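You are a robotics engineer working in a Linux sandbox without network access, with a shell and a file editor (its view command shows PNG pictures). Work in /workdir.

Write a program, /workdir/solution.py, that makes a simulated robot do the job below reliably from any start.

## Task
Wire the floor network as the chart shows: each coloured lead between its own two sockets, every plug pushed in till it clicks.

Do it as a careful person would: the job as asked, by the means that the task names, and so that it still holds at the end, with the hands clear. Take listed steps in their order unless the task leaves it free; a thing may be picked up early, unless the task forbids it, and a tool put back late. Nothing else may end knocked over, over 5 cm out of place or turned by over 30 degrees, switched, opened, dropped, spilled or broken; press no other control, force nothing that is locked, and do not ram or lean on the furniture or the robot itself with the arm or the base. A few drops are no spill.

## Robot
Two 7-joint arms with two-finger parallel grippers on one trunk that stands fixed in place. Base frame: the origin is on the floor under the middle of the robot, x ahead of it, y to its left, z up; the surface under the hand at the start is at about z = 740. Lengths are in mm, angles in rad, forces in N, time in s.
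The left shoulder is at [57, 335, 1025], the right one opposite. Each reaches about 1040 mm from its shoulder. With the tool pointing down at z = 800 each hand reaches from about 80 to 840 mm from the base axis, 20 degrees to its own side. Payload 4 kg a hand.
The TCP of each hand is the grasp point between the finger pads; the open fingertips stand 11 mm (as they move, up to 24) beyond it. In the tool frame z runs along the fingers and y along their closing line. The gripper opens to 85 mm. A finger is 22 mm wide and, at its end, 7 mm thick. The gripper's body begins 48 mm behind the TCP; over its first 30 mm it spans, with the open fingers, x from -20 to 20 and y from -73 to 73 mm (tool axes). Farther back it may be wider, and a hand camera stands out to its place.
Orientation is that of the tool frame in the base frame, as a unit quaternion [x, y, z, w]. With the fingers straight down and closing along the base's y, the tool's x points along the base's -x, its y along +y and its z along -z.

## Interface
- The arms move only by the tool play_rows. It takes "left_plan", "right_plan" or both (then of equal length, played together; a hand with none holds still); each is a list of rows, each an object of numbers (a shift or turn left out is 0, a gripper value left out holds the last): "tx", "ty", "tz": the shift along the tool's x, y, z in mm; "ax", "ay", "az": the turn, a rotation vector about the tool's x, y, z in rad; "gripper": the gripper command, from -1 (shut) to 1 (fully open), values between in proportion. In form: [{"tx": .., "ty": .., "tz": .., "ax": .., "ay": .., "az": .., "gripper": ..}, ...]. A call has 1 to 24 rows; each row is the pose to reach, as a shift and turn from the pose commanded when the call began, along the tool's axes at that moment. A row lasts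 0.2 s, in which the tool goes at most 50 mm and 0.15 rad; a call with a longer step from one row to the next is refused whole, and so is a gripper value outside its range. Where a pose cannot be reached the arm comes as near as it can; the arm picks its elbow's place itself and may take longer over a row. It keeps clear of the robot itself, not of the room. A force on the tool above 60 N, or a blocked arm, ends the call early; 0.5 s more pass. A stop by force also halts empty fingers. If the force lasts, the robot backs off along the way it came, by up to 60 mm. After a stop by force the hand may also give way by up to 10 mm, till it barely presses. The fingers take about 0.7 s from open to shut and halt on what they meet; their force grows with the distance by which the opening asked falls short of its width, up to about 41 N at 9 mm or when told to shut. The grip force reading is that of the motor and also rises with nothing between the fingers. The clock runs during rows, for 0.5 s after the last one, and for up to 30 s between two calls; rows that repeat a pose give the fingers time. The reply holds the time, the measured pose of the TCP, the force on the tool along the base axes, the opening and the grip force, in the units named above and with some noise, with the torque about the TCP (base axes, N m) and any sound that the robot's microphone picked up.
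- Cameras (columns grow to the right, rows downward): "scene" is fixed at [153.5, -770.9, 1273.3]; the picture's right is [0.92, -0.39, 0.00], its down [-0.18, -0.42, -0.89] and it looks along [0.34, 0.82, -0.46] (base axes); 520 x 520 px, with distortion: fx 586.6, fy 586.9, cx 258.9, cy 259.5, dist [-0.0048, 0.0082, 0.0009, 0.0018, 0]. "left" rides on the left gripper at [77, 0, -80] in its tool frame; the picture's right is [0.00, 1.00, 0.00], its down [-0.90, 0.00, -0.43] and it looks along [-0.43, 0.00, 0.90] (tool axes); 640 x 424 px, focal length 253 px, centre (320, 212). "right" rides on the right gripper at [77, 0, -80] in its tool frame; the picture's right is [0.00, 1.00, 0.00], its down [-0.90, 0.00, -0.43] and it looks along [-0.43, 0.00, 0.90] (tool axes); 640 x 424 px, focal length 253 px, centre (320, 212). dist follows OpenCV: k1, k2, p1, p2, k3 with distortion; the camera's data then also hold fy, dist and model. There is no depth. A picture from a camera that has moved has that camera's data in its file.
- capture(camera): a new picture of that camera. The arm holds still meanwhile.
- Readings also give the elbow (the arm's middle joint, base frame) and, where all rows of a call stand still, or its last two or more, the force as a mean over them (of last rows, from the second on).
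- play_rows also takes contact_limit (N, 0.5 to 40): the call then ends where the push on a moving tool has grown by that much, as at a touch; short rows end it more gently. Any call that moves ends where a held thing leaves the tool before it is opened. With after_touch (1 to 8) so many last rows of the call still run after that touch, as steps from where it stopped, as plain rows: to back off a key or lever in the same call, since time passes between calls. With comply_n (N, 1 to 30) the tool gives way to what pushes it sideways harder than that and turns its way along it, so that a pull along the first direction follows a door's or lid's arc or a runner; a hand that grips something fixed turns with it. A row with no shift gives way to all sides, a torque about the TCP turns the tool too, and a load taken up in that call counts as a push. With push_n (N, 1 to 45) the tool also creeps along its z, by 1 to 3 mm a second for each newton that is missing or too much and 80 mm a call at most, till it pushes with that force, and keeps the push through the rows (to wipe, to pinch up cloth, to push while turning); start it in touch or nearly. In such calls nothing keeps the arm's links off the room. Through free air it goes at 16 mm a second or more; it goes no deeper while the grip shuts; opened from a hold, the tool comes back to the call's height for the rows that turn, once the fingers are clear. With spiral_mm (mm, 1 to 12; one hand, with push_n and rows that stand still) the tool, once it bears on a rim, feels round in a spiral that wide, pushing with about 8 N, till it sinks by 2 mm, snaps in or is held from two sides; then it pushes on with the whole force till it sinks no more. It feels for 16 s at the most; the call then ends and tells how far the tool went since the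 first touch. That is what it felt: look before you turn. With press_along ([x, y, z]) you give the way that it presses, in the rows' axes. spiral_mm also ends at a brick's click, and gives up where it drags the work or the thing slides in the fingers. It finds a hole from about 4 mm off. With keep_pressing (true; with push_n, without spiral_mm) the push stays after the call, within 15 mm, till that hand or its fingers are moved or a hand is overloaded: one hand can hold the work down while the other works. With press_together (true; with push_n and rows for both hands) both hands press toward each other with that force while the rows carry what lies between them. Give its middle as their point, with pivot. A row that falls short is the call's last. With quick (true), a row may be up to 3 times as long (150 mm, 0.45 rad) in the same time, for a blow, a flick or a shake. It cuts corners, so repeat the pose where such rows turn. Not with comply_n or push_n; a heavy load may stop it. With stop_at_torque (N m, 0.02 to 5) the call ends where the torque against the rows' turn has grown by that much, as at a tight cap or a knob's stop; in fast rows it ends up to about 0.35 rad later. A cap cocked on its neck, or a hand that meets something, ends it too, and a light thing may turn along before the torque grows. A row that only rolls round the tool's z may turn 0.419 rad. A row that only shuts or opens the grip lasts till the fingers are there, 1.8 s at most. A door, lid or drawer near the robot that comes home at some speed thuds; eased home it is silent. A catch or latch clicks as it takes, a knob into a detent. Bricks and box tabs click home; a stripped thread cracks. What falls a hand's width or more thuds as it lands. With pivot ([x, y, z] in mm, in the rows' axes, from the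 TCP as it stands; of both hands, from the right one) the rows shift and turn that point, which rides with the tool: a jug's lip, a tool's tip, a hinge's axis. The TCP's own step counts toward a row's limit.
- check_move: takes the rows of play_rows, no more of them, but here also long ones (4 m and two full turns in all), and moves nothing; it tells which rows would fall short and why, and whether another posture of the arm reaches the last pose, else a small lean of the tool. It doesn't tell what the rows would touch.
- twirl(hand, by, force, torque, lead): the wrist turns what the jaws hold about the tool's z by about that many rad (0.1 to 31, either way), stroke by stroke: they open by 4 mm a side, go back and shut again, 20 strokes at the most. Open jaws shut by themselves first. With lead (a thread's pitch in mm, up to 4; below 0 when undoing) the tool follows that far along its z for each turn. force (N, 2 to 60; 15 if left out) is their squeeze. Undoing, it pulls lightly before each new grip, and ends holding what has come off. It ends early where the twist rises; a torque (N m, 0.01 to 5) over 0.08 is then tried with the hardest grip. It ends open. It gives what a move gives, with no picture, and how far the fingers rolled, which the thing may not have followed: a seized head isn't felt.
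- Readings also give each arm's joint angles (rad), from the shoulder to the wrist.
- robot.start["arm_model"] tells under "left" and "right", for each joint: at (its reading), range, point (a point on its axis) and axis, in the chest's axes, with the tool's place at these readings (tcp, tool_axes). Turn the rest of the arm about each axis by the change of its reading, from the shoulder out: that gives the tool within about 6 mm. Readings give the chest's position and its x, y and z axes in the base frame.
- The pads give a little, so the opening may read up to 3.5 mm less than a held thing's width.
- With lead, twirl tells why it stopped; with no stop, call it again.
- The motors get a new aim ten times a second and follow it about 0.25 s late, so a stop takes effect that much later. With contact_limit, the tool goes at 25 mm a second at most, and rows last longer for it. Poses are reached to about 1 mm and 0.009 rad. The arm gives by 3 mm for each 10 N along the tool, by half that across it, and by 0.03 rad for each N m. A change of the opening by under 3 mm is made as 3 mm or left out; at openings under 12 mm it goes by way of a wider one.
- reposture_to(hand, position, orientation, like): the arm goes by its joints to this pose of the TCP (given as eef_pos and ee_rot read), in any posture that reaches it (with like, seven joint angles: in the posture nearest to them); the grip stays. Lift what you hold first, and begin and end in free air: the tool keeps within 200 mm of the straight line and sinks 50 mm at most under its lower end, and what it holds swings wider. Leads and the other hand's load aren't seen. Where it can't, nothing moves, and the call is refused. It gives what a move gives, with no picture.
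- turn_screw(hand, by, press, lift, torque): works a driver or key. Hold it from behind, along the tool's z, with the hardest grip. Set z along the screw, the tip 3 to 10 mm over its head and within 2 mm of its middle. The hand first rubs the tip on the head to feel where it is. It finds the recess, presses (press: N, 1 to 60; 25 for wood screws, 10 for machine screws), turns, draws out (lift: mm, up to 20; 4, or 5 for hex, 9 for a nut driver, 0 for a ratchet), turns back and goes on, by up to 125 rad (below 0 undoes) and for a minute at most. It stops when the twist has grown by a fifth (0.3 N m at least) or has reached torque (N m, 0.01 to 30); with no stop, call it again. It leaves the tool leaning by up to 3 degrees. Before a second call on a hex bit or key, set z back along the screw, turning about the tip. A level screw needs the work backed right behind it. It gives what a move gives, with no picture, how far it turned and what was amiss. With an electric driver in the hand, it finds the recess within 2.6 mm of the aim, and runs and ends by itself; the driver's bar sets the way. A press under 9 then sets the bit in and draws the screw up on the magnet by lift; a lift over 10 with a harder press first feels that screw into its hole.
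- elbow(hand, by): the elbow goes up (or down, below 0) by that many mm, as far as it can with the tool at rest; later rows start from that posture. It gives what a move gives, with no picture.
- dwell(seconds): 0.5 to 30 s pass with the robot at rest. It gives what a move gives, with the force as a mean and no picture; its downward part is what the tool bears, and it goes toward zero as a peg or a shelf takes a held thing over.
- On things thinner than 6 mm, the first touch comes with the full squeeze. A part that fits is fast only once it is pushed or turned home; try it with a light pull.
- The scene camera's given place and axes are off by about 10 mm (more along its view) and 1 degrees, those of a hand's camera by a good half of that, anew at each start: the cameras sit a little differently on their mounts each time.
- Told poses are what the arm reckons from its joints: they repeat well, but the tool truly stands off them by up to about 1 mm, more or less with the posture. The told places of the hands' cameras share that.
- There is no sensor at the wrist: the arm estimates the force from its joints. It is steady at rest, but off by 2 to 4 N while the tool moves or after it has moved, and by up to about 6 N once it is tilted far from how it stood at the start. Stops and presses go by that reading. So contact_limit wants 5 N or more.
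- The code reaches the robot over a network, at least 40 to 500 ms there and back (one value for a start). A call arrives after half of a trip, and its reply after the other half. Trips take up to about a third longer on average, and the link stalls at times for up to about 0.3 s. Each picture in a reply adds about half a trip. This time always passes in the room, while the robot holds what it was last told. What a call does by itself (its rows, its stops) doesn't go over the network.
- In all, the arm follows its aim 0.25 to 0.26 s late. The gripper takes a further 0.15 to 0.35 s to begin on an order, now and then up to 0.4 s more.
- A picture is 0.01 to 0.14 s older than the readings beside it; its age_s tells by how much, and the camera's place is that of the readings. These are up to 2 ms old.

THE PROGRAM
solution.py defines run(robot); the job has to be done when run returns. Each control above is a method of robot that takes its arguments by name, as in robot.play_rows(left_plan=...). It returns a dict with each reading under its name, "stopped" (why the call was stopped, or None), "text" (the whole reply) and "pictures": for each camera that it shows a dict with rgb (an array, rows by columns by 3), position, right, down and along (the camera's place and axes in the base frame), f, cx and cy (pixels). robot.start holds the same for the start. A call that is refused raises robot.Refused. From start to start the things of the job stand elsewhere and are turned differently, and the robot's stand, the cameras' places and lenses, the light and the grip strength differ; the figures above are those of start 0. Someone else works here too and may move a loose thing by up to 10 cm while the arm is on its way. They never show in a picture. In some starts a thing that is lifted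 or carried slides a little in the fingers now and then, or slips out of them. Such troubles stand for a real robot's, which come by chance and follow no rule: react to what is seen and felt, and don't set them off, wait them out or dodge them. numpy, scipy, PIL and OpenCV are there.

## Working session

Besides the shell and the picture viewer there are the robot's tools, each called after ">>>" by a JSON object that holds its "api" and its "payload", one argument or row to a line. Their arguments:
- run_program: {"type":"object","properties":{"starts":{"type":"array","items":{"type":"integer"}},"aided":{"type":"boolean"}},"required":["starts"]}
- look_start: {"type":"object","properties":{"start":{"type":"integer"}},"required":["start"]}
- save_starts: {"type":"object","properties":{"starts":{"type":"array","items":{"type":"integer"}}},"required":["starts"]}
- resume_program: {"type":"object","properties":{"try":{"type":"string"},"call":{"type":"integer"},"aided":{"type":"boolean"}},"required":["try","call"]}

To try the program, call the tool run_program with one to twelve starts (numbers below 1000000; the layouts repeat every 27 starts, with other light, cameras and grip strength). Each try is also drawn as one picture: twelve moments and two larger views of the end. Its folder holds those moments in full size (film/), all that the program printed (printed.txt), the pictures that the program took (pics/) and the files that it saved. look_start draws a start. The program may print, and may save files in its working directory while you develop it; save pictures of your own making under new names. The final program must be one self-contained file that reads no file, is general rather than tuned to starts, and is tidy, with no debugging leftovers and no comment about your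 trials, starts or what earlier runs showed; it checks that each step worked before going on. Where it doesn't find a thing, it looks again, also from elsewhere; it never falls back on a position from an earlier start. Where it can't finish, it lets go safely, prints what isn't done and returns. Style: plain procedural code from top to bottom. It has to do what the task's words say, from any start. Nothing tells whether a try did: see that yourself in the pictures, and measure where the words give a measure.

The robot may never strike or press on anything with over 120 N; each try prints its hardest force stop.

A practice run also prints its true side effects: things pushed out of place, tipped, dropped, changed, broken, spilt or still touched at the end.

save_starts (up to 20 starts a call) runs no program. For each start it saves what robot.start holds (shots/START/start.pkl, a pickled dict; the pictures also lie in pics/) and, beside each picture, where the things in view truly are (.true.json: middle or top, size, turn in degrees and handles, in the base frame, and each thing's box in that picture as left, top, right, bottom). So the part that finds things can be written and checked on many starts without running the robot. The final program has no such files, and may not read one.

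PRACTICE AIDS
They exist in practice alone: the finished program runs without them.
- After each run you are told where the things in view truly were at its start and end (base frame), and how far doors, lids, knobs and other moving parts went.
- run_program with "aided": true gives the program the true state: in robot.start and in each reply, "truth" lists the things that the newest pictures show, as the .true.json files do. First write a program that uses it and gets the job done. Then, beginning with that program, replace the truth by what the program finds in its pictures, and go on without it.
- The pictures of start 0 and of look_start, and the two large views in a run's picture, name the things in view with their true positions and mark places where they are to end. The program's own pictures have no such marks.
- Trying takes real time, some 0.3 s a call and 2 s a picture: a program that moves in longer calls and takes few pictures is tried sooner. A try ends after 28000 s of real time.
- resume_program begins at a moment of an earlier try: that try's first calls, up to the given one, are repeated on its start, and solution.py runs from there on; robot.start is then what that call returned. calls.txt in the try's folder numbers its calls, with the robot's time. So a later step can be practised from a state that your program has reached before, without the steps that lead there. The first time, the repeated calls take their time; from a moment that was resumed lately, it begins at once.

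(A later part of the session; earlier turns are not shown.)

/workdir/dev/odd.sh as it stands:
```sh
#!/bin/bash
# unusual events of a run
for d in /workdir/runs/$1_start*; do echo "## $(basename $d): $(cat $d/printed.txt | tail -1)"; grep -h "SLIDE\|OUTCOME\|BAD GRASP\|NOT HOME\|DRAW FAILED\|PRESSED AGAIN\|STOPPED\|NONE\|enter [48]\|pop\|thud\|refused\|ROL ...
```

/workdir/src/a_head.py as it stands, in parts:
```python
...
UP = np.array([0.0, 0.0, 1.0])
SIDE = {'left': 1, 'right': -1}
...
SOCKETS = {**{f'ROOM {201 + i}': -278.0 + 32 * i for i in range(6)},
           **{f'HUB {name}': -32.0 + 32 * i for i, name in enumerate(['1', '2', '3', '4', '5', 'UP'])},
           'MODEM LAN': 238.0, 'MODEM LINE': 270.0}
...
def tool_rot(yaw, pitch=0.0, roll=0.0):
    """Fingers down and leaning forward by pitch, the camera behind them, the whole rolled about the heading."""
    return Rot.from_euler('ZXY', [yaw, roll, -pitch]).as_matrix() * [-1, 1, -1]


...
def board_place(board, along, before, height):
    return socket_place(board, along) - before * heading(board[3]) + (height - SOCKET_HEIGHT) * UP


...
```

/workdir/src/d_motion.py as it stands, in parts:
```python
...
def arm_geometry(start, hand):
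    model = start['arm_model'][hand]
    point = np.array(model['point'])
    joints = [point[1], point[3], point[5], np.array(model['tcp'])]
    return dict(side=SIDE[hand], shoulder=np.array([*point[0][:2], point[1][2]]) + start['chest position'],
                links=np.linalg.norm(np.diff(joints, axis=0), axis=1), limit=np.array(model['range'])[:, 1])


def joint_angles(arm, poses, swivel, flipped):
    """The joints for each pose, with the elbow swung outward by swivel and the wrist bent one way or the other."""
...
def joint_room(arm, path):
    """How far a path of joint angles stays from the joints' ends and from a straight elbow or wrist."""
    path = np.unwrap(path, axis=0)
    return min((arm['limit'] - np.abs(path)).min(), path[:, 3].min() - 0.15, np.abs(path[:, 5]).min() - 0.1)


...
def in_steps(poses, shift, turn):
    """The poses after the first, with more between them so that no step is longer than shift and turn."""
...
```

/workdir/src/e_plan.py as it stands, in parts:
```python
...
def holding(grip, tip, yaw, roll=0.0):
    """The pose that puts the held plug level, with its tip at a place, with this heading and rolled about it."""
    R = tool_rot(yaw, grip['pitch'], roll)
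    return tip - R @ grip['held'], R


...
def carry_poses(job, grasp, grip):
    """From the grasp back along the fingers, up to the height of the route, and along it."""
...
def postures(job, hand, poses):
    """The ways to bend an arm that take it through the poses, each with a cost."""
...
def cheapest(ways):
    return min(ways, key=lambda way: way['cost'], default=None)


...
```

```bash
cd /workdir; grep -v "posture off" runs/025_start112/log.txt | awk -F'[][]' '$2>560' | cut -c1-150 | sed 's/ err None//; s/tip tilt None//' | head -170
```

```text
[567] scan yellow [359.0, 133.0, 7.0] -69 fit 0.89 0.89
[567] === yellow -1 [360.0, 133.0, 7.0] crowd 0.0 3.41 ['right', 0.5, True, 0.18, 0.25]
[578] close yellow [360.0, 133.0, 8.0] -69 fit 0.89 [0.92, 0.89, 1.4, 0.0, -0.01]
[583] short by 0.36 flanked False gold [0.05, -0.01, 0.03]
[584] grasped w 13.7 
[584] ROLL -1 [[446.48, 235.0, 50.0, -1.48, 0.0], [446.48, 235.0, 50.0, -1.48, -0.92], [446.48, 235.0, 16.0, -1.48, -0.92]]
[618] scan yellow [413.0, 251.0, 7.0] -95 fit 0.88 0.88
[618] === yellow -1 [415.0, 251.0, 7.0] crowd 0.0 1.05 ['right', 0.5, True, 0.43, 0.25]
[633] close yellow [415.0, 252.0, 8.0] -95 fit 0.88 [0.91, 0.88, 1.5, 0.0, -0.02]
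[637] short by 0.6 flanked False gold [0.03, -0.01, 0.01]
[639] grasped w 13.7 
[639] ROLL REGRASP ('right', False, np.float64(1.294979239830481))
[669] close yellow [415.0, 252.0, 8.0] -95 fit 0.88 [0.9, 0.88, 1.4, 0.01, 0.03]
[674] short by 0.48 flanked False gold [0.03, -0.01, 0.01]
[676] grasped w 13.7 
[676] ROLL 1 [[464.8, 110.0, 50.0, -1.34, 0.0], [464.8, 110.0, 50.0, -1.34, 0.92], [464.8, 110.0, 16.0, -1.34, 0.92]]
[721] scan yellow [425.0, 106.0, 7.0] -75 fit 0.88 0.88
[721] === yellow -1 [426.0, 105.0, 7.0] crowd 0.0 0.0 ['right', 0.5, True, 0.11, 0.25]
[735] close yellow [426.0, 106.0, 8.0] -76 fit 0.88 [0.91, 0.88, 1.4, 0.0, -0.04]
[740] short by 0.69 flanked False gold [0.04, -0.0, 0.05]
[742] grasped w 13.7 
[742] ROLL -1 [[490.01, 110.0, 50.0, -1.37, 0.0], [462.01, 110.0, 50.0, -0.82, -0.92], [462.01, 110.0, 16.0, -0.82, -0.92]]
[770] scan yellow [452.0, 160.0, 7.0] -81 fit 0.88 0.88
[770] === yellow -1 [453.0, 159.0, 7.0] crowd 0.0 0.01 ['right', 0.5, True, 0.27, 0.25]
[783] close yellow [453.0, 160.0, 8.0] -81 fit 0.88 [0.91, 0.88, 1.6, 0.01, 0.04]
[787] short by 0.86 flanked False gold [0.04, -0.01, -0.0]
[789] grasped w 13.7 
[789] ROLL REGRASP ('right', False, np.float64(1.3145661048784612))
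[818] close yellow [453.0, 160.0, 8.0] -81 fit 0.88 [0.91, 0.88, 1.4, 0.0, 0.05]
[822] short by 0.42 flanked False gold [0.05, -0.01, 0.03]
[824] grasped w 13.7 
[824] ROLL 1 [[505.28, 110.0, 50.0, -1.33, 0.0], [505.28, 110.0, 50.0, -1.33, 0.92], [505.28, 110.0, 16.0, -1.33, 0.92]]
[866] scan yellow [420.0, 107.0, 7.0] -78 fit 0.88 0.88
[866] === yellow -1 [422.0, 106.0, 7.0] crowd 0.0 0.0 ['right', 0.5, True, 0.16, 0.25]
[880] close yellow [422.0, 107.0, 8.0] -79 fit 0.88 [0.91, 0.88, 1.4, 0.01, 0.01]
[886] short by 0.87 flanked False gold [0.05, -0.0, 0.02]
[888] grasped w 13.7 
[888] ROLL -1 [[484.61, 110.0, 50.0, -1.41, 0.0], [456.61, 110.0, 50.0, -0.84, -0.92], [456.61, 110.0, 16.0, -0.84, -0.92]]
[916] scan yellow [439.0, 146.0, 7.0] -76 fit 0.89 0.89
[916] === yellow -1 [440.0, 146.0, 7.0] crowd 0.0 0.0 ['right', 0.5, True, 0.22, 0.25]
[928] close yellow [440.0, 146.0, 8.0] -77 fit 0.89 [0.91, 0.89, 1.2, 0.01, -0.01]
[933] short by 0.71 flanked False gold [0.06, -0.0, 0.04]
[935] grasped w 13.7 
[935] ROLL REGRASP ('right', False, np.float64(1.5548684351578133))
[962] close yellow [440.0, 146.0, 7.0] -77 fit 0.9 [0.91, 0.9, 0.8, 0.02, 0.0]
[967] short by 0.87 flanked False gold [0.06, -0.01, -0.0]
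[968] grasped w 13.7 
[968] ROLL 1 [[505.5, 160.0, 50.0, -1.4, 0.0], [505.5, 160.0, 50.0, -1.4, 0.92], [505.5, 160.0, 16.0, -1.4, 0.92]]
[1011] scan yellow [434.0, 156.0, 7.0] -86 fit 0.88 0.88
[1011] === yellow -1 [436.0, 156.0, 7.0] crowd 0.0 0.23 ['right', 0.5, True, 0.25, 0.25]
[1027] close yellow [436.0, 157.0, 8.0] -87 fit 0.89 [0.91, 0.89, 1.1, 0.01, 0.04]
[1032] short by 0.51 flanked False gold [0.03, -0.01, 0.02]
[1034] grasped w 13.7 
[1034] ROLL -1 [[497.31, 210.0, 50.0, -1.63, 0.0], [469.31, 210.0, 50.0, -0.98, -0.92], [469.31, 210.0, 16.0, -0.98, -0.92]]
[1063] scan yellow [443.0, 243.0, 7.0] -90 fit 0.89 0.89
[1063] === yellow -1 [445.0, 242.0, 7.0] crowd 0.0 1.0 ['right', 0.5, True, 0.43, 0.25]
[1077] close yellow [445.0, 243.0, 8.0] -91 fit 0.89 [0.9, 0.89, 0.9, 0.01, 0.05]
[1082] short by 0.71 flanked False gold [0.05, -0.0, 0.02]
[1084] grasped w 13.7 
[1084] ROLL REGRASP ('right', False, np.float64(1.4333315207085477))
[1113] close yellow [444.0, 243.0, 8.0] -91 fit 0.87 [0.9, 0.87, 1.6, 0.0, -0.0]
[1117] short by 0.53 flanked False gold [0.06, -0.01, -0.01]
[1119] grasped w 13.7 
[1119] ROLL 1 [[494.68, 135.0, 50.0, -1.35, 0.0], [494.68, 135.0, 50.0, -1.35, 0.92], [494.68, 135.0, 16.0, -1.35, 0.92]]
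[1163] scan yellow [437.0, 134.0, 7.0] -80 fit 0.88 0.88
[1163] === yellow -1 [439.0, 133.0, 7.0] crowd 0.0 0.82 ['right', 0.5, True, 0.22, 0.25]
[1177] close yellow [439.0, 135.0, 8.0] -81 fit 0.89 [0.9, 0.89, 1.2, 0.01, -0.03]
[1181] short by 0.92 flanked False gold [0.05, -0.01, 0.03]
[1183] grasped w 13.7 
[1183] ROLL -1 [[505.21, 210.0, 50.0, -1.59, 0.0], [477.21, 210.0, 50.0, -0.95, -0.92], [477.21, 210.0, 16.0, -0.95, -0.92]]
[1214] scan yellow [441.0, 247.0, 7.0] -97 fit 0.89 0.89
[1214] === yellow -1 [442.0, 246.0, 7.0] crowd 0.0 3.11 ['right', 0.5, True, 0.41, 0.25]
[1229] close yellow [442.0, 247.0, 8.0] -97 fit 0.89 [0.91, 0.89, 1.2, 0.01, 0.02]
[1233] short by 0.62 flanked False gold [0.03, -0.01, 0.01]
[1235] grasped w 13.7 
[1235] ROLL REGRASP ('right', False, np.float64(1.2495213932382816))
[1266] close yellow [442.0, 248.0, 8.0] -98 fit 0.88 [0.91, 0.88, 1.4, 0.01, -0.0]
[1270] short by 0.79 flanked False gold [0.03, -0.01, 0.01]
[1272] grasped w 13.7 
[1272] ROLL 1 [[500.23, 110.0, 50.0, -1.4, 0.0], [500.23, 110.0, 50.0, -1.4, 0.92], [500.23, 110.0, 16.0, -1.4, 0.92]]
[1307] scan yellow [434.0, 102.0, 7.0] -74 fit 0.9 0.9
[1307] scan yellow [-89.0, 201.0, 10.0] 102 fit 0.89 0.89
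[1307] === yellow 1 [-88.0, 200.0, 9.0] crowd 54.08 3.19 ['left', 0.5, False, 0.54, 0.25]
[1307] SLIDE ([-20.0, 182.0, 28.0], [0.0, 121.0, 28.0])
[1320] touched at 2.27
[1342] scan yellow [-84.0, 206.0, 7.0] 123 fit 0.84 0.84
[1342] === yellow 1 [-84.0, 206.0, 7.0] crowd 141.07 0.03 ['left', 0.5, False, 0.29, 0.25]
[1342] SLIDE ([11.0, 162.0, 28.0], [33.0, 196.0, 28.0])
[1353] touched at 1.95
[1370] scan yellow [-79.0, 199.0, 11.0] 109 fit 0.9 0.9
[1370] === yellow 1 [-79.0, 199.0, 11.0] crowd 156.13 22.62 ['left', 0.5, False, 0.29, 0.25]
[1383] close yellow [-79.0, 199.0, 9.0] 110 fit 0.89 []
[1387] short by 6.28 flanked False gold [-0.11, -0.02, -0.01]
[1389] grasped w 13.7 
[1389] ROLL -1 [[-160.97, 110.0, 50.0, 1.68, 0.0], [-160.97, 110.0, 50.0, 1.68, -0.92], [-160.97, 110.0, 16.0, 1.68, -0.92]]
[1422] scan yellow [-157.0, 204.0, 7.0] 113 fit 0.75 0.75
[1422] === yellow 1 [-157.0, 204.0, 7.0] crowd 0.0 54.27 ['left', 0.5, False, 0.5, 0.25]
[1440] close yellow [-157.0, 204.0, 11.0] 113 fit 0.89 [0.8, 0.75, 5.2, -0.03, 0.02]
[1444] short by 0.77 flanked True gold [0.0, -0.04, 0.01]
[1446] grasped w 14.4 
[1453] standoff w 14.4 
[1458] enter 0 [0.4, -0.8, -0.1] F [-13.0, 3.0, 4.0] w 14.0
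[1478] enter 4 [-4.5, -1.4, -1.3] F [-6.0, -5.0, -2.0] w 13.7
[1498] enter 8 [4.5, -0.8, 0.0] F [-8.0, -2.0, 1.0] w 13.7
[1500] NOT HOME True
[1504] ROLL 0 [[-218.81, 210.0, 50.0, 1.93, 0.0], [-190.81, 210.0, 50.0, 1.16, 0.0], [-190.81, 210.0, 16.0, 1.16, 0.0]]
[1544] scan yellow [-175.0, 218.0, 13.0] 87 fit 0.92 0.92
[1544] === yellow 1 [-175.0, 218.0, 13.0] crowd 0.0 8.17 ['left', 0.5, False, 0.29, 0.25]
[1556] close yellow [-174.0, 218.0, 12.0] 87 fit 0.85 []
[1560] short by 0.2 flanked False gold [0.04, -0.05, 0.01]
[1562] grasped w 13.7 
[1562] ROLL -1 [[-231.81, 185.0, 50.0, 1.46, 0.0], [-231.81, 185.0, 50.0, 1.46, -0.92], [-231.81, 185.0, 16.0, 1.46, -0.92]]
[1595] scan yellow [-202.0, 181.0, 12.0] 84 fit 0.91 0.91
[1595] === yellow 1 [-202.0, 181.0, 12.0] crowd 0.0 27.14 ['left', 0.5, False, 0.29, 0.25]
[1607] close yellow [-201.0, 181.0, 13.0] 84 fit 0.84 []
[1611] short by 0.5 flanked False gold [0.04, -0.11, -0.01]
[1613] grasped w 13.7 
[1613] ROLL 1 [[-263.33, 210.0, 50.0, 1.53, 0.0], [-263.33, 210.0, 50.0, 1.53, 0.92], [-263.33, 210.0, 16.0, 1.53, 0.92]]
[1645] scan yellow [-239.0, 221.0, 12.0] 92 fit 0.91 0.91
[1645] === yellow 1 [-239.0, 221.0, 12.0] crowd 0.0 0.53 ['left', 0.5, False, 0.3, 0.35]
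[1657] close yellow [-238.0, 221.0, 11.0] 93 fit 0.8 []
[1662] short by 0.11 flanked False gold [-0.02, -0.15, -0.02]
[1664] grasped w 13.7 
[1664] ROLL -1 [[-297.01, 160.0, 50.0, 1.48, 0.0], [-297.01, 160.0, 50.0, 1.48, -0.92], [-297.01, 160.0, 16.0, 1.48, -0.92]]
[1700] scan yellow [-264.0, 152.0, 12.0] 83 fit 0.92 0.92
[1700] === yellow 1 [-264.0, 152.0, 12.0] crowd 0.0 0.01 ['left', 0.5, False, 0.29, 0.25]
[1711] close yellow [-263.0, 152.0, 12.0] 83 fit 0.87 []
[1716] short by 0.53 flanked False gold [0.09, -0.04, -0.04]
[1718] grasped w 13.7 
[1718] ROLL 1 [[-325.22, 235.0, 50.0, 1.64, 0.0], [-325.22, 235.0, 50.0, 1.64, 0.92], [-325.22, 235.0, 16.0, 1.64, 0.92]]
[1750] scan yellow [-297.0, 241.0, 11.0] 92 fit 0.93 0.93
[1750] === yellow 1 [-297.0, 241.0, 11.0] crowd 0.0 2.43 ['left', 0.5, False, 0.72, 0.35]
[1763] close yellow [-297.0, 241.0, 11.0] 92 fit 0.78 []
[1767] short by 0.55 flanked False gold [-0.03, -0.19, -0.02]
[1769] grasped w 13.7 
[1769] ROLL REGRASP ('right', True, np.float64(1.6668233877025007))
[1800] close yellow [-298.0, 241.0, 10.0] 91 fit 0.85 []
[1805] short by 0.46 flanked False gold [0.05, -0.07, 0.0]
[1806] grasped w 13.7 
[1806] ROLL -1 [[-354.98, 185.0, 50.0, 1.47, 0.0], [-354.98, 185.0, 50.0, 1.47, -0.92], [-354.98, 185.0, 16.0, 1.47, -0.92]]
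[1842] scan yellow [-324.0, 176.0, 11.0] 85 fit 0.92 0.92
[1842] === yellow 1 [-324.0, 176.0, 11.0] crowd 0.0 1.23 ['left', 0.5, False, 0.41, 0.35]
[1854] close yellow [-324.0, 176.0, 10.0] 85 fit 0.79 []
[1858] short by 0.67 flanked False gold [0.02, -0.2, -0.03]
[1860] grasped w 13.7 
[1860] ROLL 1 [[-385.82, 210.0, 50.0, 1.57, 0.0], [-385.82, 210.0, 50.0, 1.57, 0.92], [-385.82, 210.0, 16.0, 1.57, 0.92]]
[1892] scan yellow [-359.0, 218.0, 11.0] 85 fit 0.92 0.92
[1892] === yellow 1 [-359.0, 218.0, 11.0] crowd 0.0 1.36 ['left', 0.5, False, 1.04, 0.35]
[1905] close yellow [-359.0, 218.0, 11.0] 85 fit 0.81 []
[1910] short by 0.94 flanked False gold [0.03, -0.14, 0.0]
[1911] grasped w 13.7 
[1911] ROLL REGRASP ('right', True, np.float64(2.2295135082606534))
[1931] close yellow [-360.0, 218.0, 10.0] 85 fit 0.7 []
[1936] short by 0.69 flanked False gold [-0.01, -0.3, -0.05]
[1938] grasped w 13.7 
[1938] ROLL -1 [[-399.02, 110.0, 50.0, 1.26, 0.0], [-399.02, 110.0, 50.0, 1.26, -0.92], [-399.02, 110.0, 16.0, 1.26, -0.92]]
[1974] scan yellow [-367.0, 108.0, 11.0] 71 fit 0.92 0.92
[1974] === yellow 1 [-367.0, 108.0, 11.0] crowd 0.0 0.42 ['left', 0.5, False, 0.29, 0.25]
[1987] close yellow [-367.0, 109.0, 10.0] 71 fit 0.85 []
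[1992] short by 0.6 flanked False gold [0.02, -0.05, -0.01]
[1994] grasped w 13.7 
[1994] ROLL 1 [[-448.28, 210.0, 50.0, 1.5, 0.0], [-448.28, 210.0, 50.0, 1.5, 0.92], [-448.28, 210.0, 16.0, 1.5, 0.92]]
[2028] scan yellow [-422.0, 220.0, 11.0] 82 fit 0.93 0.93
[2028] === yellow 1 [-422.0, 220.0, 11.0] crowd 0.0 1.8 ['left', 0.5, False, 1.13, 0.25]
[2041] close yellow [-422.0, 220.0, 11.0] 82 fit 0.85 []
[2045] short by 0.67 flanked False gold [0.03, -0.05, 0.03]
[2047] grasped w 13.7 
[2047] ROLL REGRASP ('right', True, np.float64(2.5196700875304927))
[2065] close yellow [-423.0, 218.0, 7.0] 79 fit 0.67 []
[2065] OUTCOME 0.67 111.19
```

```bash
cd /workdir && dev/odd.sh 025 60 | cut -c1-900; cat dev/show.py
```

```text
## 025_start112: Not plugged in: HUB UP
[46] SLIDE ([-101.0, 39.0, 28.0], [-208.0, 113.0, 28.0])|[115] enter 4 [0.3, -8.9, 1.5] F [-1.0, -0.0, 0.0] w 14.4|[324] enter 4 [0.9, -4.6, -4.5] F [-2.0, -2.0, 1.0] w 14.8|[362] SLIDE ([266.0, 29.0, 28.0], [226.0, 80.0, 28.0])|[505] STOPPED stopped in row 5 (right hand): the held thing |[505] NOT HOME False|[584] ROLL -1 [[446.48, 235.0, 50.0, -1.48, 0.0], [446.48, 2|[639] ROLL REGRASP ('right', False, np.float64(1.29497923983|[676] ROLL 1 [[464.8, 110.0, 50.0, -1.34, 0.0], [464.8, 110.|[742] ROLL -1 [[490.01, 110.0, 50.0, -1.37, 0.0], [462.01, 1|[789] ROLL REGRASP ('right', False, np.float64(1.31456610487|[824] ROLL 1 [[505.28, 110.0, 50.0, -1.33, 0.0], [505.28, 11|[888] ROLL -1 [[484.61, 110.0, 50.0, -1.41, 0.0], [456.61, 1|[935] ROLL REGRASP ('right', False, np.float64(1.55486843515|[968] ROLL 1 [[505.5, 160.0, 50.0, -1.4, 0.0], [505.5, 160.0|[1034] ROLL -1 [[497.31, 210.0, 50.0, -1
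## 025_start121: All plugs have clicked home.
[428] SLIDE ([108.0, 250.0, 28.0], [96.0, 155.0, 28.0])|
## 025_start133: All plugs have clicked home.
[90] SLIDE ([-153.0, 46.0, 28.0], [-139.0, 84.0, 28.0])|[169] SLIDE ([-92.0, 192.0, 28.0], [-53.0, 203.0, 28.0])|[504] ROLL REGRASP ('left', True, np.float64(1.8783363297895|[539] ROLL 1 [[432.98, 210.0, 50.0, -1.42, 0.0], [432.98, 21|[598] ROLL -1 [[470.11, 235.0, 50.0, -1.53, 0.0], [470.11, 2|[646] ROLL REGRASP ('left', True, np.float64(2.4486128630648|[670] ROLL 1 [[492.39, 135.0, 50.0, -1.39, 0.0], [492.39, 13|[728] ROLL -1 [[536.16, 235.0, 50.0, -1.59, 0.0], [536.16, 2|[894] enter 4 [-0.9, -7.9, -0.2] F [-2.0, -1.0, 1.0] w 14.4|
## 025_start139: All plugs have clicked home.
[44] SLIDE ([-102.0, 37.0, 28.0], [-208.0, 113.0, 28.0])|[325] SLIDE ([266.0, 35.0, 28.0], [231.0, 89.0, 28.0])|[509] ROLL -1 [[394.63, 135.0, 50.0, -1.55, 0.0], [366.63, 1|
## 025_start160: All plugs have clicked home.
[91] SLIDE ([-65.0, 58.0, 28.0], [-52.0, 96.0, 28.0])|[117] SLIDE ([-131.0, 64.0, 28.0], [-124.0, 104.0, 28.0])|[197] SLIDE ([-92.0, 192.0, 28.0], [-54.0, 203.0, 28.0])|[381] STOPPED stopped in row 8 (right hand): the held thing |[381] NOT HOME False|[409] OUTCOME 0.57 6.26|[423] SLIDE ([253.0, 88.0, 28.0], [190.0, 104.0, 28.0])|[601] SLIDE ([182.0, 23.0, 28.0], [171.0, 87.0, 28.0])|[734] enter 4 [0.2, -3.3, 0.0] F [0.0, 1.0, -1.0] w 14.5|[756] SLIDE ([529.0, 68.0, 28.0], [505.0, 100.0, 28.0])|
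## 025_start52: All plugs have clicked home.
[87] SLIDE ([-153.0, 40.0, 28.0], [-161.0, 79.0, 28.0])|[130] HEARD thud|[130] STOPPED stopped in row 8 (left hand): the held thing l|[130] NOT HOME False|[188] SLIDE ([-92.0, 192.0, 28.0], [-54.0, 203.0, 28.0])|[512] ROLL -1 [[439.36, 160.0, 50.0, -1.5, 0.0], [411.36, 16|[642] SLIDE ([534.0, 73.0, 28.0], [509.0, 104.0, 28.0])|
exec(open('/workdir/dev/lib.py').read())
# usage: show.py name RUN:t,t,t [RUN:t,...] -> montage of the pictures nearest to these times
ims=[]
for arg in sys.argv[2:]:
    run_, ts = arg.split(':'); ks = load_run(run_)
    for t in map(float, ts.split(',')):
        k = min(ks, key=lambda k: abs(k['reading']['time_s']-t))
        ims.append(label(cv2.imread(k['file'])[..., ::-1], f"{run_[9:]} {k['reading']['time_s']:.0f} {k['hand']} {k['tag'][:3] if k['tag'][0] in ('scan','standoff','nosnap') else k['tag'][:2]}"))
save(sys.argv[1], grid(ims, 3 if len(ims)>4 else 2))
```

```bash
cd /workdir && python dev/show.py a 025_start112:578,600,1305,1556,1657,1905 && grep -n -E " (58[3-5]|67[5-7])\.[0-9]" runs/025_start112/calls.txt | cut -c1-120; sed -n 1,60p dev/x_roll.py
```

```text
381:381 584.5 s play_rows
382:382 584.7 s capture
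383:383 585.3 s check_move
433:433 675.9 s play_rows
434:434 676.1 s capture
435:435 676.6 s check_move


def run(robot):
    global ROLL
    job = dict(robot=robot, now=robot.start, arm={hand: arm_geometry(robot.start, hand) for hand in SIDE},
               hand='left', mount={}, board={}, seated=[], heard=[], shaken=False)
    get_ready(job)
    for colour, name, first in (('white', 'ROOM 206', 1), ('green', 'ROOM 203', -1)):
        plug_in(job, colour, name, 1, -230)
        expected = 250
        for way in np.array([1, 1, -1, -1, -1, 1, 0]) * first:
            found = locate(job, colour, -1, expected)
            if not found: break
            scan, plug = found
            expected = on_board(scan['board'], plug['at'])[0]
            if not plan_grasp(job, plug, socket_route('HUB 2')):
                slide_clear(job, scan, plug, socket_route('HUB 2'))
                scan, plug = locate(job, colour, -1, expected)
            if way: roll_over(job, scan, plug, way)
        plug_in(job, colour, CHART[colour][1], -1, expected)
```

View /workdir/view/a.png

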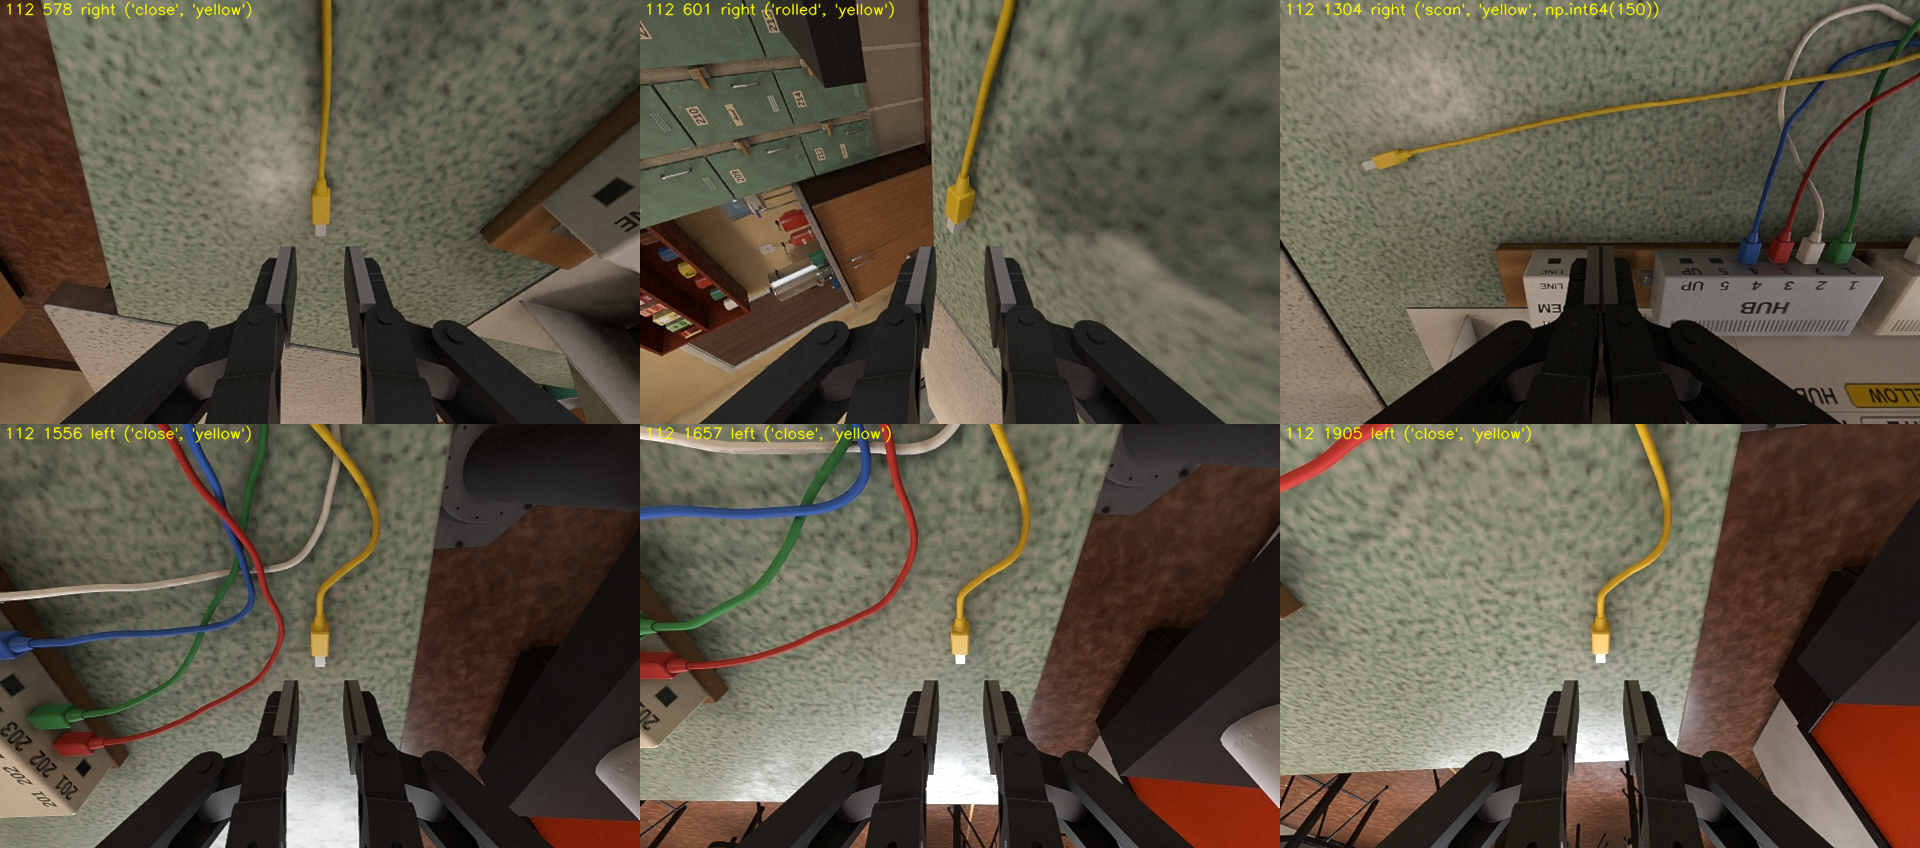

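```bash
cd /workdir && for r in 025_start139 025_start52 025_start133 022_start52 024_start133; do echo "# $r"; grep -E "=== |gold|grasped|ROLL|HEARD|NOT HOME|enter" runs/$r/log.txt | awk '/=== yellow/{f=1} f' | sed -E 's/short by [0-9.]+ flanked \w+ //; s/ tip err.*//; s/ crowd.*//; s/(ROLL -?[01]).*/\1/; s/REGRASP.*/RG/; s/ F \[.*//; s/^\[[0-9]+\] //' | tr '\n' '|'; echo; done
cat > dev/t_hand.py <<'E'
exec(open('/workdir/dev/lib.py').read())
for run in ('025_start112','025_start133','025_start121'):
    st = pickle.load(open('shots/4/start.pkl','rb'))
    kept = pickle.load(open(f'runs/{run}/kept.pkl','rb'))['kept']
    job = dict(arm={h: arm_geometry(st,h) for h in SIDE}, board=kept[-1]['board'], seated={}, hand='left', now=st)
    board = job['board']['left']; print(run, board)
    for hand, side in SIDE.items():
        for pitch in (0.0, 0.3):
            grip = dict(pitch=pitch, held=np.array([-20,0,20.]))
            for place in ((450,0,840),(480,100,840),(480,-100,840)):
                pose = holding(grip, np.array(place,float), 0.0, -side*np.pi/4)
                print(hand, pitch, place, [joint_angles(job['arm'][hand],[pose],0.5,f)[0] for f in (False,True)])
        grip = dict(pitch=0.3, held=np.array([-20,0,20.]))
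        print(hand, {n: (lambda w: w and round(w['cost'],1))(cheapest(postures(job, hand, [holding(grip, board_place(board, SOCKETS[n], g, 42), board[3]) for g in (16,-24)]))) for n in ('ROOM 202','ROOM 206','HUB 1','HUB UP','MODEM LAN')})
E
python dev/t_hand.py | sed 's/array//g; s/np.float64//g' | awk 'NR<16 || /ROOM|start/'
```

```text
# 025_start139
=== yellow -1 [334.0, 135.0, 7.0]|gold [0.01, -0.01, 0.03]|grasped w 13.7|ROLL -1|=== yellow -1 [363.0, 160.0, 6.0]|gold [0.0, 0.15, 0.0]|grasped w 14.4|=== yellow 1 [137.0, 87.0, 7.0]|gold [-0.01, 0.24, -0.02]|grasped w 14.4|enter 0 [0.1, -7.1, -0.0]|HEARD snap|=== yellow -1 [571.0, 58.0, 6.0]|gold [0.01, 0.13, -0.02]|grasped w 14.4|enter 0 [-0.7, -7.4, -0.2]|HEARD snap|
# 025_start52
=== yellow -1 [351.0, 38.0, 7.0]|gold [-0.01, -0.26, -0.04]|grasped w 13.7|ROLL -1|=== yellow -1 [402.0, 180.0, 6.0]|gold [-0.02, 0.09, -0.04]|grasped w 14.4|=== yellow 1 [132.0, 115.0, 7.0]|gold [-0.03, 0.21, -0.0]|grasped w 14.4|enter 0 [-0.3, -8.5, -0.0]|HEARD snap|=== yellow -1 [572.0, 59.0, 6.0]|=== yellow -1 [547.0, 93.0, 6.0]|gold [-0.01, 0.14, -0.02]|grasped w 14.4|enter 0 [-0.7, -8.5, -0.4]|HEARD snap|
# 025_start133
=== yellow -1 [309.0, 55.0, 7.0]|gold [0.09, -0.0, 0.05]|grasped w 13.7|ROLL RG|gold [0.09, -0.12, 0.02]|grasped w 13.7|ROLL 1|=== yellow -1 [407.0, 210.0, 7.0]|gold [0.05, -0.01, 0.03]|grasped w 13.7|ROLL -1|=== yellow -1 [438.0, 247.0, 7.0]|gold [0.02, -0.01, 0.02]|grasped w 13.7|ROLL RG|gold [0.04, -0.28, -0.03]|grasped w 13.7|ROLL 1|=== yellow -1 [466.0, 136.0, 7.0]|gold [0.07, -0.0, 0.04]|grasped w 13.7|ROLL -1|=== yellow -1 [507.0, 235.0, 7.0]|gold [0.01, 0.31, 0.0]|grasped w 14.4|=== yellow 1 [130.0, 136.0, 7.0]|gold [0.01, 0.27, -0.01]|grasped w 14.4|enter 0 [0.1, -7.4, -0.6]|HEARD snap|=== yellow -1 [570.0, 61.0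, 7.0]|gold [0.05, 0.32, -0.01]|grasped w 14.4|enter 0 [1.0, -0.1, -1.0]|enter 4 [-0.9, -7.9, -0.2]|HEARD snap|
# 022_start52
=== yellow -1 [310.0, 54.0, 6.0]|gold [0.02, -0.0, 0.05]|grasped w 13.7|ROLL -1|=== yellow -1 [419.0, 254.0, 7.0]|gold [0.0, 0.0, 0.01]|grasped w 13.7|ROLL -1|=== yellow -1 [444.0, 220.0, 7.0]|gold [0.02, -0.01, 0.01]|grasped w 13.7|ROLL -1|=== yellow -1 [443.0, 146.0, 7.0]|gold [-0.01, -0.02, -0.01]|grasped w 14.4|=== yellow 1 [135.0, 100.0, 7.0]|gold [-0.01, -0.01, -0.0]|grasped w 14.4|enter 0 [-0.3, -9.1, -0.5]|HEARD snap|=== yellow -1 [565.0, 56.0, 6.0]|=== yellow -1 [541.0, 88.0, 6.0]|gold [0.0, -0.03, -0.02]|grasped w 14.4|enter 0 [-0.5, -8.6, -1.3]|HEARD snap|
# 024_start133
=== yellow -1 [345.0, 40.0, 7.0]|gold [0.08, -0.13, 0.0]|grasped w 13.7|ROLL 1|=== yellow -1 [417.0, 239.0, 7.0]|gold [0.03, -0.0, 0.07]|grasped w 13.7|ROLL -1|=== yellow -1 [440.0, 197.0, 7.0]|gold [0.05, -0.01, 0.04]|grasped w 13.7|ROLL 1|=== yellow -1 [456.0, 144.0, 7.0]|gold [0.05, -0.0, 0.06]|grasped w 13.7|ROLL -1|=== yellow -1 [482.0, 232.0, 7.0]|gold [0.0, 0.29, 0.01]|grasped w 14.8|=== yellow 1 [127.0, 149.0, 7.0]|gold [0.02, 0.24, 0.0]|grasped w 14.4|enter 0 [-0.3, -7.1, -0.4]|HEARD snap|=== yellow -1 [570.0, 61.0, 7.0]|gold [0.03, 0.29, -0.01]|grasped w 14.4|enter 0 [-1.1, -8.3, -0.3]|HEARD snap|
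025_start112 [678.11  58.01 780.45   0.15]
left 0.0 (450, 0, 840) [([-0.25,  0.78, -0.74,  2.07, -0.92,  0.32, -2.54]), ([-0.25,  0.78, -0.74,  2.07,  2.22, -0.32,  0.6 ])]
left 0.0 (480, 100, 840) [([-0.5 ,  0.8 , -0.73,  2.01, -0.62,  0.51, -2.64]), ([-0.5 ,  0.8 , -0.73,  2.01,  2.53, -0.51,  0.5 ])]
left 0.0 (480, -100, 840) [([ 0.01,  0.84, -0.69,  1.86, -0.79,  0.29, -2.83]), ([ 0.01,  0.84, -0.69,  1.86,  2.35, -0.29,  0.31])]
left 0.3 (450, 0, 840) [([-0.16,  0.76, -0.76,  2.36, -2.9 ,  0.43, -0.67]), ([-0.16,  0.76, -0.76,  2.36,  0.25, -0.43,  2.47])]
left 0.3 (480, 100, 840) [([-0.5 ,  0.76, -0.76,  2.33, -2.18,  0.3 , -1.11]), ([-0.5 ,  0.76, -0.76,  2.33,  0.96, -0.3 ,  2.03])]
left 0.3 (480, -100, 840) [([ 0.11,  0.8 , -0.72,  2.12,  3.11,  0.34, -0.56]), ([ 0.11,  0.8 , -0.72,  2.12, -0.04, -0.34,  2.58])]
left {'ROOM 202': (0.1), 'ROOM 206': (0.0), 'HUB 1': (0.0), 'HUB UP': (0.2), 'MODEM LAN': None}
right 0.0 (450, 0, 840) [([-0.25,  0.78, -0.74,  2.07, -0.92,  0.32, -2.54]), ([-0.25,  0.78, -0.74,  2.07,  2.22, -0.32,  0.6 ])]
right 0.0 (480, 100, 840) [([ 0.01,  0.84, -0.69,  1.86, -0.79,  0.29, -2.83]), ([ 0.01,  0.84, -0.69,  1.86,  2.35, -0.29,  0.31])]
right 0.0 (480, -100, 840) [([-0.5 ,  0.8 , -0.73,  2.01, -0.62,  0.51, -2.64]), ([-0.5 ,  0.8 , -0.73,  2.01,  2.53, -0.51,  0.5 ])]
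right 0.3 (450, 0, 840) [([-0.16,  0.76, -0.76,  2.36, -2.9 ,  0.43, -0.67]), ([-0.16,  0.76, -0.76,  2.36,  0.25, -0.43,  2.47])]
right 0.3 (480, 100, 840) [([ 0.11,  0.8 , -0.72,  2.12,  3.11,  0.34, -0.56]), ([ 0.11,  0.8 , -0.72,  2.12, -0.03, -0.34,  2.58])]
right 0.3 (480, -100, 840) [([-0.51,  0.76, -0.76,  2.33, -2.18,  0.3 , -1.11]), ([-0.51,  0.76, -0.76,  2.33,  0.96, -0.3 ,  2.03])]
right {'ROOM 202': None, 'ROOM 206': (0.8), 'HUB 1': (0.5), 'HUB UP': (0.3), 'MODEM LAN': (0.3)}
025_start133 [573.77  73.78 780.34   0.21]
left {'ROOM 202': (0.5), 'ROOM 206': (0.2), 'HUB 1': (0.1), 'HUB UP': (0.2), 'MODEM LAN': (0.4)}
right {'ROOM 202': (2.2), 'ROOM 206': (0.7), 'HUB 1': (0.5), 'HUB UP': (0.3), 'MODEM LAN': (0.3)}
025_start121 [656.49 -45.34 780.18  -0.25]
left {'ROOM 202': (0.1), 'ROOM 206': (0.0), 'HUB 1': (0.0), 'HUB UP': (0.4), 'MODEM LAN': None}
right {'ROOM 202': None, 'ROOM 206': (0.4), 'HUB 1': (0.3), 'HUB UP': (0.3), 'MODEM LAN': (0.3)}
```

```bash
cd /workdir && cat > dev/t_hand2.py <<'E'
exec(open('/workdir/dev/lib.py').read())
import collections, warnings; warnings.simplefilter('ignore')
st = pickle.load(open('shots/4/start.pkl','rb'))
arms={h: arm_geometry(st,h) for h in SIDE}
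def room(hand, poses, s, f): return joint_room(arms[hand], joint_angles(arms[hand], in_steps(poses,80.,0.2), s, f))
# helper (left) feasibility, holder right
print('helper room by heading toward it')
for x in (450,550):
  for y in (-100,0,100):
    for tilt in (0.4,0.6,0.8):
        row=[]
        for yaw in (0.0,0.4,0.8,1.2,1.57):
            R0=tool_rot(yaw+np.pi, np.pi/2-tilt); p=np.array([x,y,860.])-12*R0[:,2]
            best=max(room('left',[(p-90*R0[:,2],Ra),(p,Ra),(p,Ra@Rot.from_rotvec([0,0,np.pi/2]).as_matrix())],s,f) for Ra in (R0, R0@Rot.from_rotvec([0,0,np.pi]).as_matrix()) for s in (0.3,0.7) for f in (0,1))
            Rh=tool_rot(yaw,0.25+tilt); ph=np.array([x,y,860.])-Rh@[-25,0,22]
            sock=(np.array([580.,y,840]),tool_rot(0,0.25))
            row.append(f"{best:5.2f} ({room('right',[sock,(ph,Rh)],0.5,0):5.2f} {room('right',[sock,(ph,Rh)],0.5,1):5.2f})")
        print(x,y,tilt,' '.join(row))
E
python dev/t_hand2.py
```

```text
helper room by heading toward it
450 -100 0.4 -0.43 ( 0.17  0.17) -0.21 ( 0.02  0.02)  0.57 ( 0.06  0.06)  0.93 (-1.91 -0.86)  0.51 (-1.82 -0.42)
450 -100 0.6 -0.35 ( 0.07  0.07) -0.15 (-0.15 -0.15)  0.67 (-0.11 -0.10)  0.80 (-1.33 -0.09)  0.49 (-2.32 -0.89)
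450 -100 0.8 -0.26 ( 0.01 -0.08)  0.19 (-0.27 -0.27)  0.75 (-0.41 -0.20)  0.71 (-1.31  0.12)  0.33 (-2.31 -0.73)
450 0 0.4 -0.50 ( 0.44  0.44) -0.16 ( 0.24  0.24)  0.51 ( 0.19  0.19)  0.84 (-0.06 -0.06)  0.48 (-1.63 -0.42)
450 0 0.6 -0.42 ( 0.36  0.36)  0.10 ( 0.09  0.09)  0.63 ( 0.02  0.02)  0.84 (-0.65  0.17)  0.48 (-2.36 -1.17)
450 0 0.8 -0.20 ( 0.32  0.16)  0.30 (-0.00 -0.00)  0.74 (-0.09 -0.09)  0.77 (-0.82  0.14)  0.42 (-1.97 -0.50)
450 100 0.4 -0.58 ( 0.75  0.75) -0.11 ( 0.51  0.51)  0.41 ( 0.41  0.41)  0.87 ( 0.04  0.04)  0.50 (-1.34 -0.30)
450 100 0.6 -0.36 ( 0.67  0.59)  0.11 ( 0.37  0.37)  0.54 ( 0.24  0.24)  0.81 (-0.23  0.22)  0.48 (-2.35 -1.30)
450 100 0.8  0.02 ( 0.57  0.39)  0.31 ( 0.29  0.29)  0.67 ( 0.12  0.12)  0.77 (-0.52  0.24)  0.49 (-1.67 -0.40)
550 -100 0.4 -0.47 ( 0.39  0.39) -0.25 ( 0.28  0.28) -0.15 ( 0.06  0.06)  0.90 (-1.46 -0.38)  0.75 (-1.74 -0.33)
550 -100 0.6 -0.38 ( 0.25  0.25) -0.19 ( 0.11  0.11) -0.01 (-0.23  0.21)  0.89 (-2.05 -0.88)  0.58 (-2.10 -0.64)
550 -100 0.8 -0.28 ( 0.18  0.18) -0.15 (-0.00 -0.00)  0.28 (-0.51  0.12)  0.91 (-1.69 -0.34)  0.51 (-2.39 -1.09)
550 0 0.4 -0.54 ( 0.62  0.62) -0.34 ( 0.46  0.46)  0.01 ( 0.19  0.19)  0.80 (-1.04 -0.13)  0.83 (-1.57 -0.32)
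550 0 0.6 -0.44 ( 0.51  0.51) -0.27 ( 0.30  0.30)  0.23 ( 0.13  0.30)  0.89 (-1.54 -0.52)  0.68 (-2.04 -0.72)
550 0 0.8 -0.33 ( 0.44  0.37) -0.19 ( 0.19  0.19)  0.39 (-0.21  0.19)  0.90 (-1.23 -0.07)  0.58 (-2.42 -1.44)
550 100 0.4 -0.60 ( 0.88  0.88) -0.43 ( 0.63  0.63) -0.04 ( 0.28  0.28)  0.65 (-0.49  0.11)  0.85 (-1.38 -0.26)
550 100 0.6 -0.49 ( 0.81  0.77) -0.35 ( 0.54  0.54)  0.18 ( 0.40  0.40)  0.76 (-1.00 -0.15)  0.80 (-1.92 -0.75)
550 100 0.8 -0.38 ( 0.69  0.55) -0.27 ( 0.44  0.44)  0.36 ( 0.04  0.36)  0.84 (-0.89  0.09)  0.69 (-0.02 -1.72)
```

```bash
cd /workdir && cat > dev/t_hand3.py <<'E'
exec(open('/workdir/dev/lib.py').read())
import collections, warnings; warnings.simplefilter('ignore')
st = pickle.load(open('shots/4/start.pkl','rb'))
arms={h: arm_geometry(st,h) for h in SIDE}
tip=np.array([470,70,880.]); yaw,tilt=0.7,0.6
R0=tool_rot(yaw+np.pi, np.pi/2-tilt); p=tip-13.5*R0[:,2]
for k in range(4):
    R=R0@Rot.from_rotvec([0,0,k*np.pi/2]).as_matrix()
    print(k, *[joint_angles(arms['left'],[(p-b*R[:,2],R)],0.5,f)[0] for b,f in ((0,0),(0,1),(120,0))])
rooms=[]
for f in sorted(glob.glob('runs/02[245]_start*/kept.pkl')):
    for k in pickle.load(open(f,'rb'))['kept']:
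        if isinstance(k['tag'],tuple) and k['tag'][0]=='standoff':
            g=k['tag'][3]; h=g['hand']; s=-SIDE[h]; job=dict(board=k['board'])
            R=tool_rot(s*yaw,g['pitch']+tilt); offer=(tip*[1,s,1]-R@g['held'],R)
            poses=carry_poses(job,g['taken'],g)[:-1]+[offer]
            path=joint_angles(arms[h],in_steps(poses,80.,0.2),g['swivel'],g['flipped'])
            rooms.append((round(joint_room(arms[h],path),2),h,k['tag'][2],g['pitch'],round(g['swivel'],1),g['flipped'],np.unwrap(path,axis=0)[-1].round(1).tolist()))
rooms.sort(); print(len(rooms), sum(r[0]<0.0 for r in rooms))
for r in rooms[:40:2]: print(*r)
E
python dev/t_hand3.py
```

```text
0 [-0.11  1.1  -0.57  1.14 -0.29  1.56 -0.94] [-0.11  1.1  -0.57  1.14  2.85 -1.56  2.2 ] [-0.11  1.18 -0.54  0.65 -0.29  1.98 -1.02]
1 [-0.11  1.1  -0.57  1.14 -0.29  1.56  0.63] [-0.11  1.1  -0.57  1.14  2.85 -1.56 -2.51] [-0.11  1.18 -0.54  0.65 -0.29  1.98  0.56]
2 [-0.11  1.1  -0.57  1.14 -0.29  1.56  2.2 ] [-0.11  1.1  -0.57  1.14  2.85 -1.56 -0.94] [-0.11  1.18 -0.54  0.65 -0.29  1.98  2.13]
3 [-0.11  1.1  -0.57  1.14 -0.29  1.56 -2.51] [-0.11  1.1  -0.57  1.14  2.85 -1.56  0.63] [-0.11  1.18 -0.54  0.65 -0.29  1.98 -2.59]
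306 2
-0.04 left ROOM 202 0.5 0.5 False [0.4, 0.9, -0.7, 2.5, 2.8, 1.4, 0.5]
0.02 left ROOM 205 0.5 0.5 False [0.4, 0.9, -0.7, 2.5, 2.8, 1.4, 0.5]
0.03 left ROOM 205 0.5 0.5 False [0.4, 0.9, -0.7, 2.5, 2.8, 1.4, 0.5]
0.03 right HUB 4 0.5 0.5 False [0.4, 0.9, -0.7, 2.5, 2.8, 1.4, 0.5]
0.06 left ROOM 203 0.35 0.5 False [0.3, 0.8, -0.8, 2.4, 2.6, 1.0, 0.6]
0.07 left ROOM 202 0.35 0.5 False [0.3, 0.8, -0.8, 2.4, 2.6, 1.0, 0.6]
0.07 left ROOM 202 0.35 0.5 False [0.3, 0.8, -0.8, 2.4, 2.6, 1.0, 0.6]
0.07 left ROOM 202 0.35 0.5 False [0.3, 0.8, -0.8, 2.4, 2.6, 1.0, 0.6]
0.08 left ROOM 202 0.35 0.5 False [0.3, 0.8, -0.8, 2.4, 2.6, 1.0, 0.6]
0.08 left ROOM 203 0.35 0.5 False [0.3, 0.8, -0.8, 2.4, 2.6, 1.0, 0.6]
0.1 left ROOM 203 0.35 0.5 False [0.3, 0.8, -0.8, 2.4, 2.6, 1.0, 0.6]
0.11 left ROOM 202 0.25 0.5 False [0.3, 0.7, -0.8, 2.3, 2.4, 0.8, 0.8]
0.11 left ROOM 205 0.35 0.5 False [0.3, 0.8, -0.8, 2.4, 2.6, 1.0, 0.6]
0.12 left HUB 2 0.35 0.7 True [0.2, 0.9, -1.0, 2.4, -0.6, -1.1, -2.3]
0.12 left HUB 4 0.35 0.9 True [0.1, 1.0, -1.2, 2.4, -0.7, -1.2, -2.2]
0.12 left HUB UP 0.35 0.5 False [0.3, 0.8, -0.8, 2.4, 2.6, 1.0, 0.6]
0.12 left ROOM 202 0.35 0.5 False [0.3, 0.8, -0.8, 2.4, 2.6, 1.0, 0.6]
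0.12 left ROOM 203 0.35 0.5 False [0.3, 0.8, -0.8, 2.4, 2.6, 1.0, 0.6]
0.12 left ROOM 205 0.35 0.5 False [0.3, 0.8, -0.8, 2.4, 2.6, 1.0, 0.6]
0.12 left ROOM 206 0.35 0.5 False [0.3, 0.8, -0.8, 2.4, 2.6, 1.0, 0.6]
```

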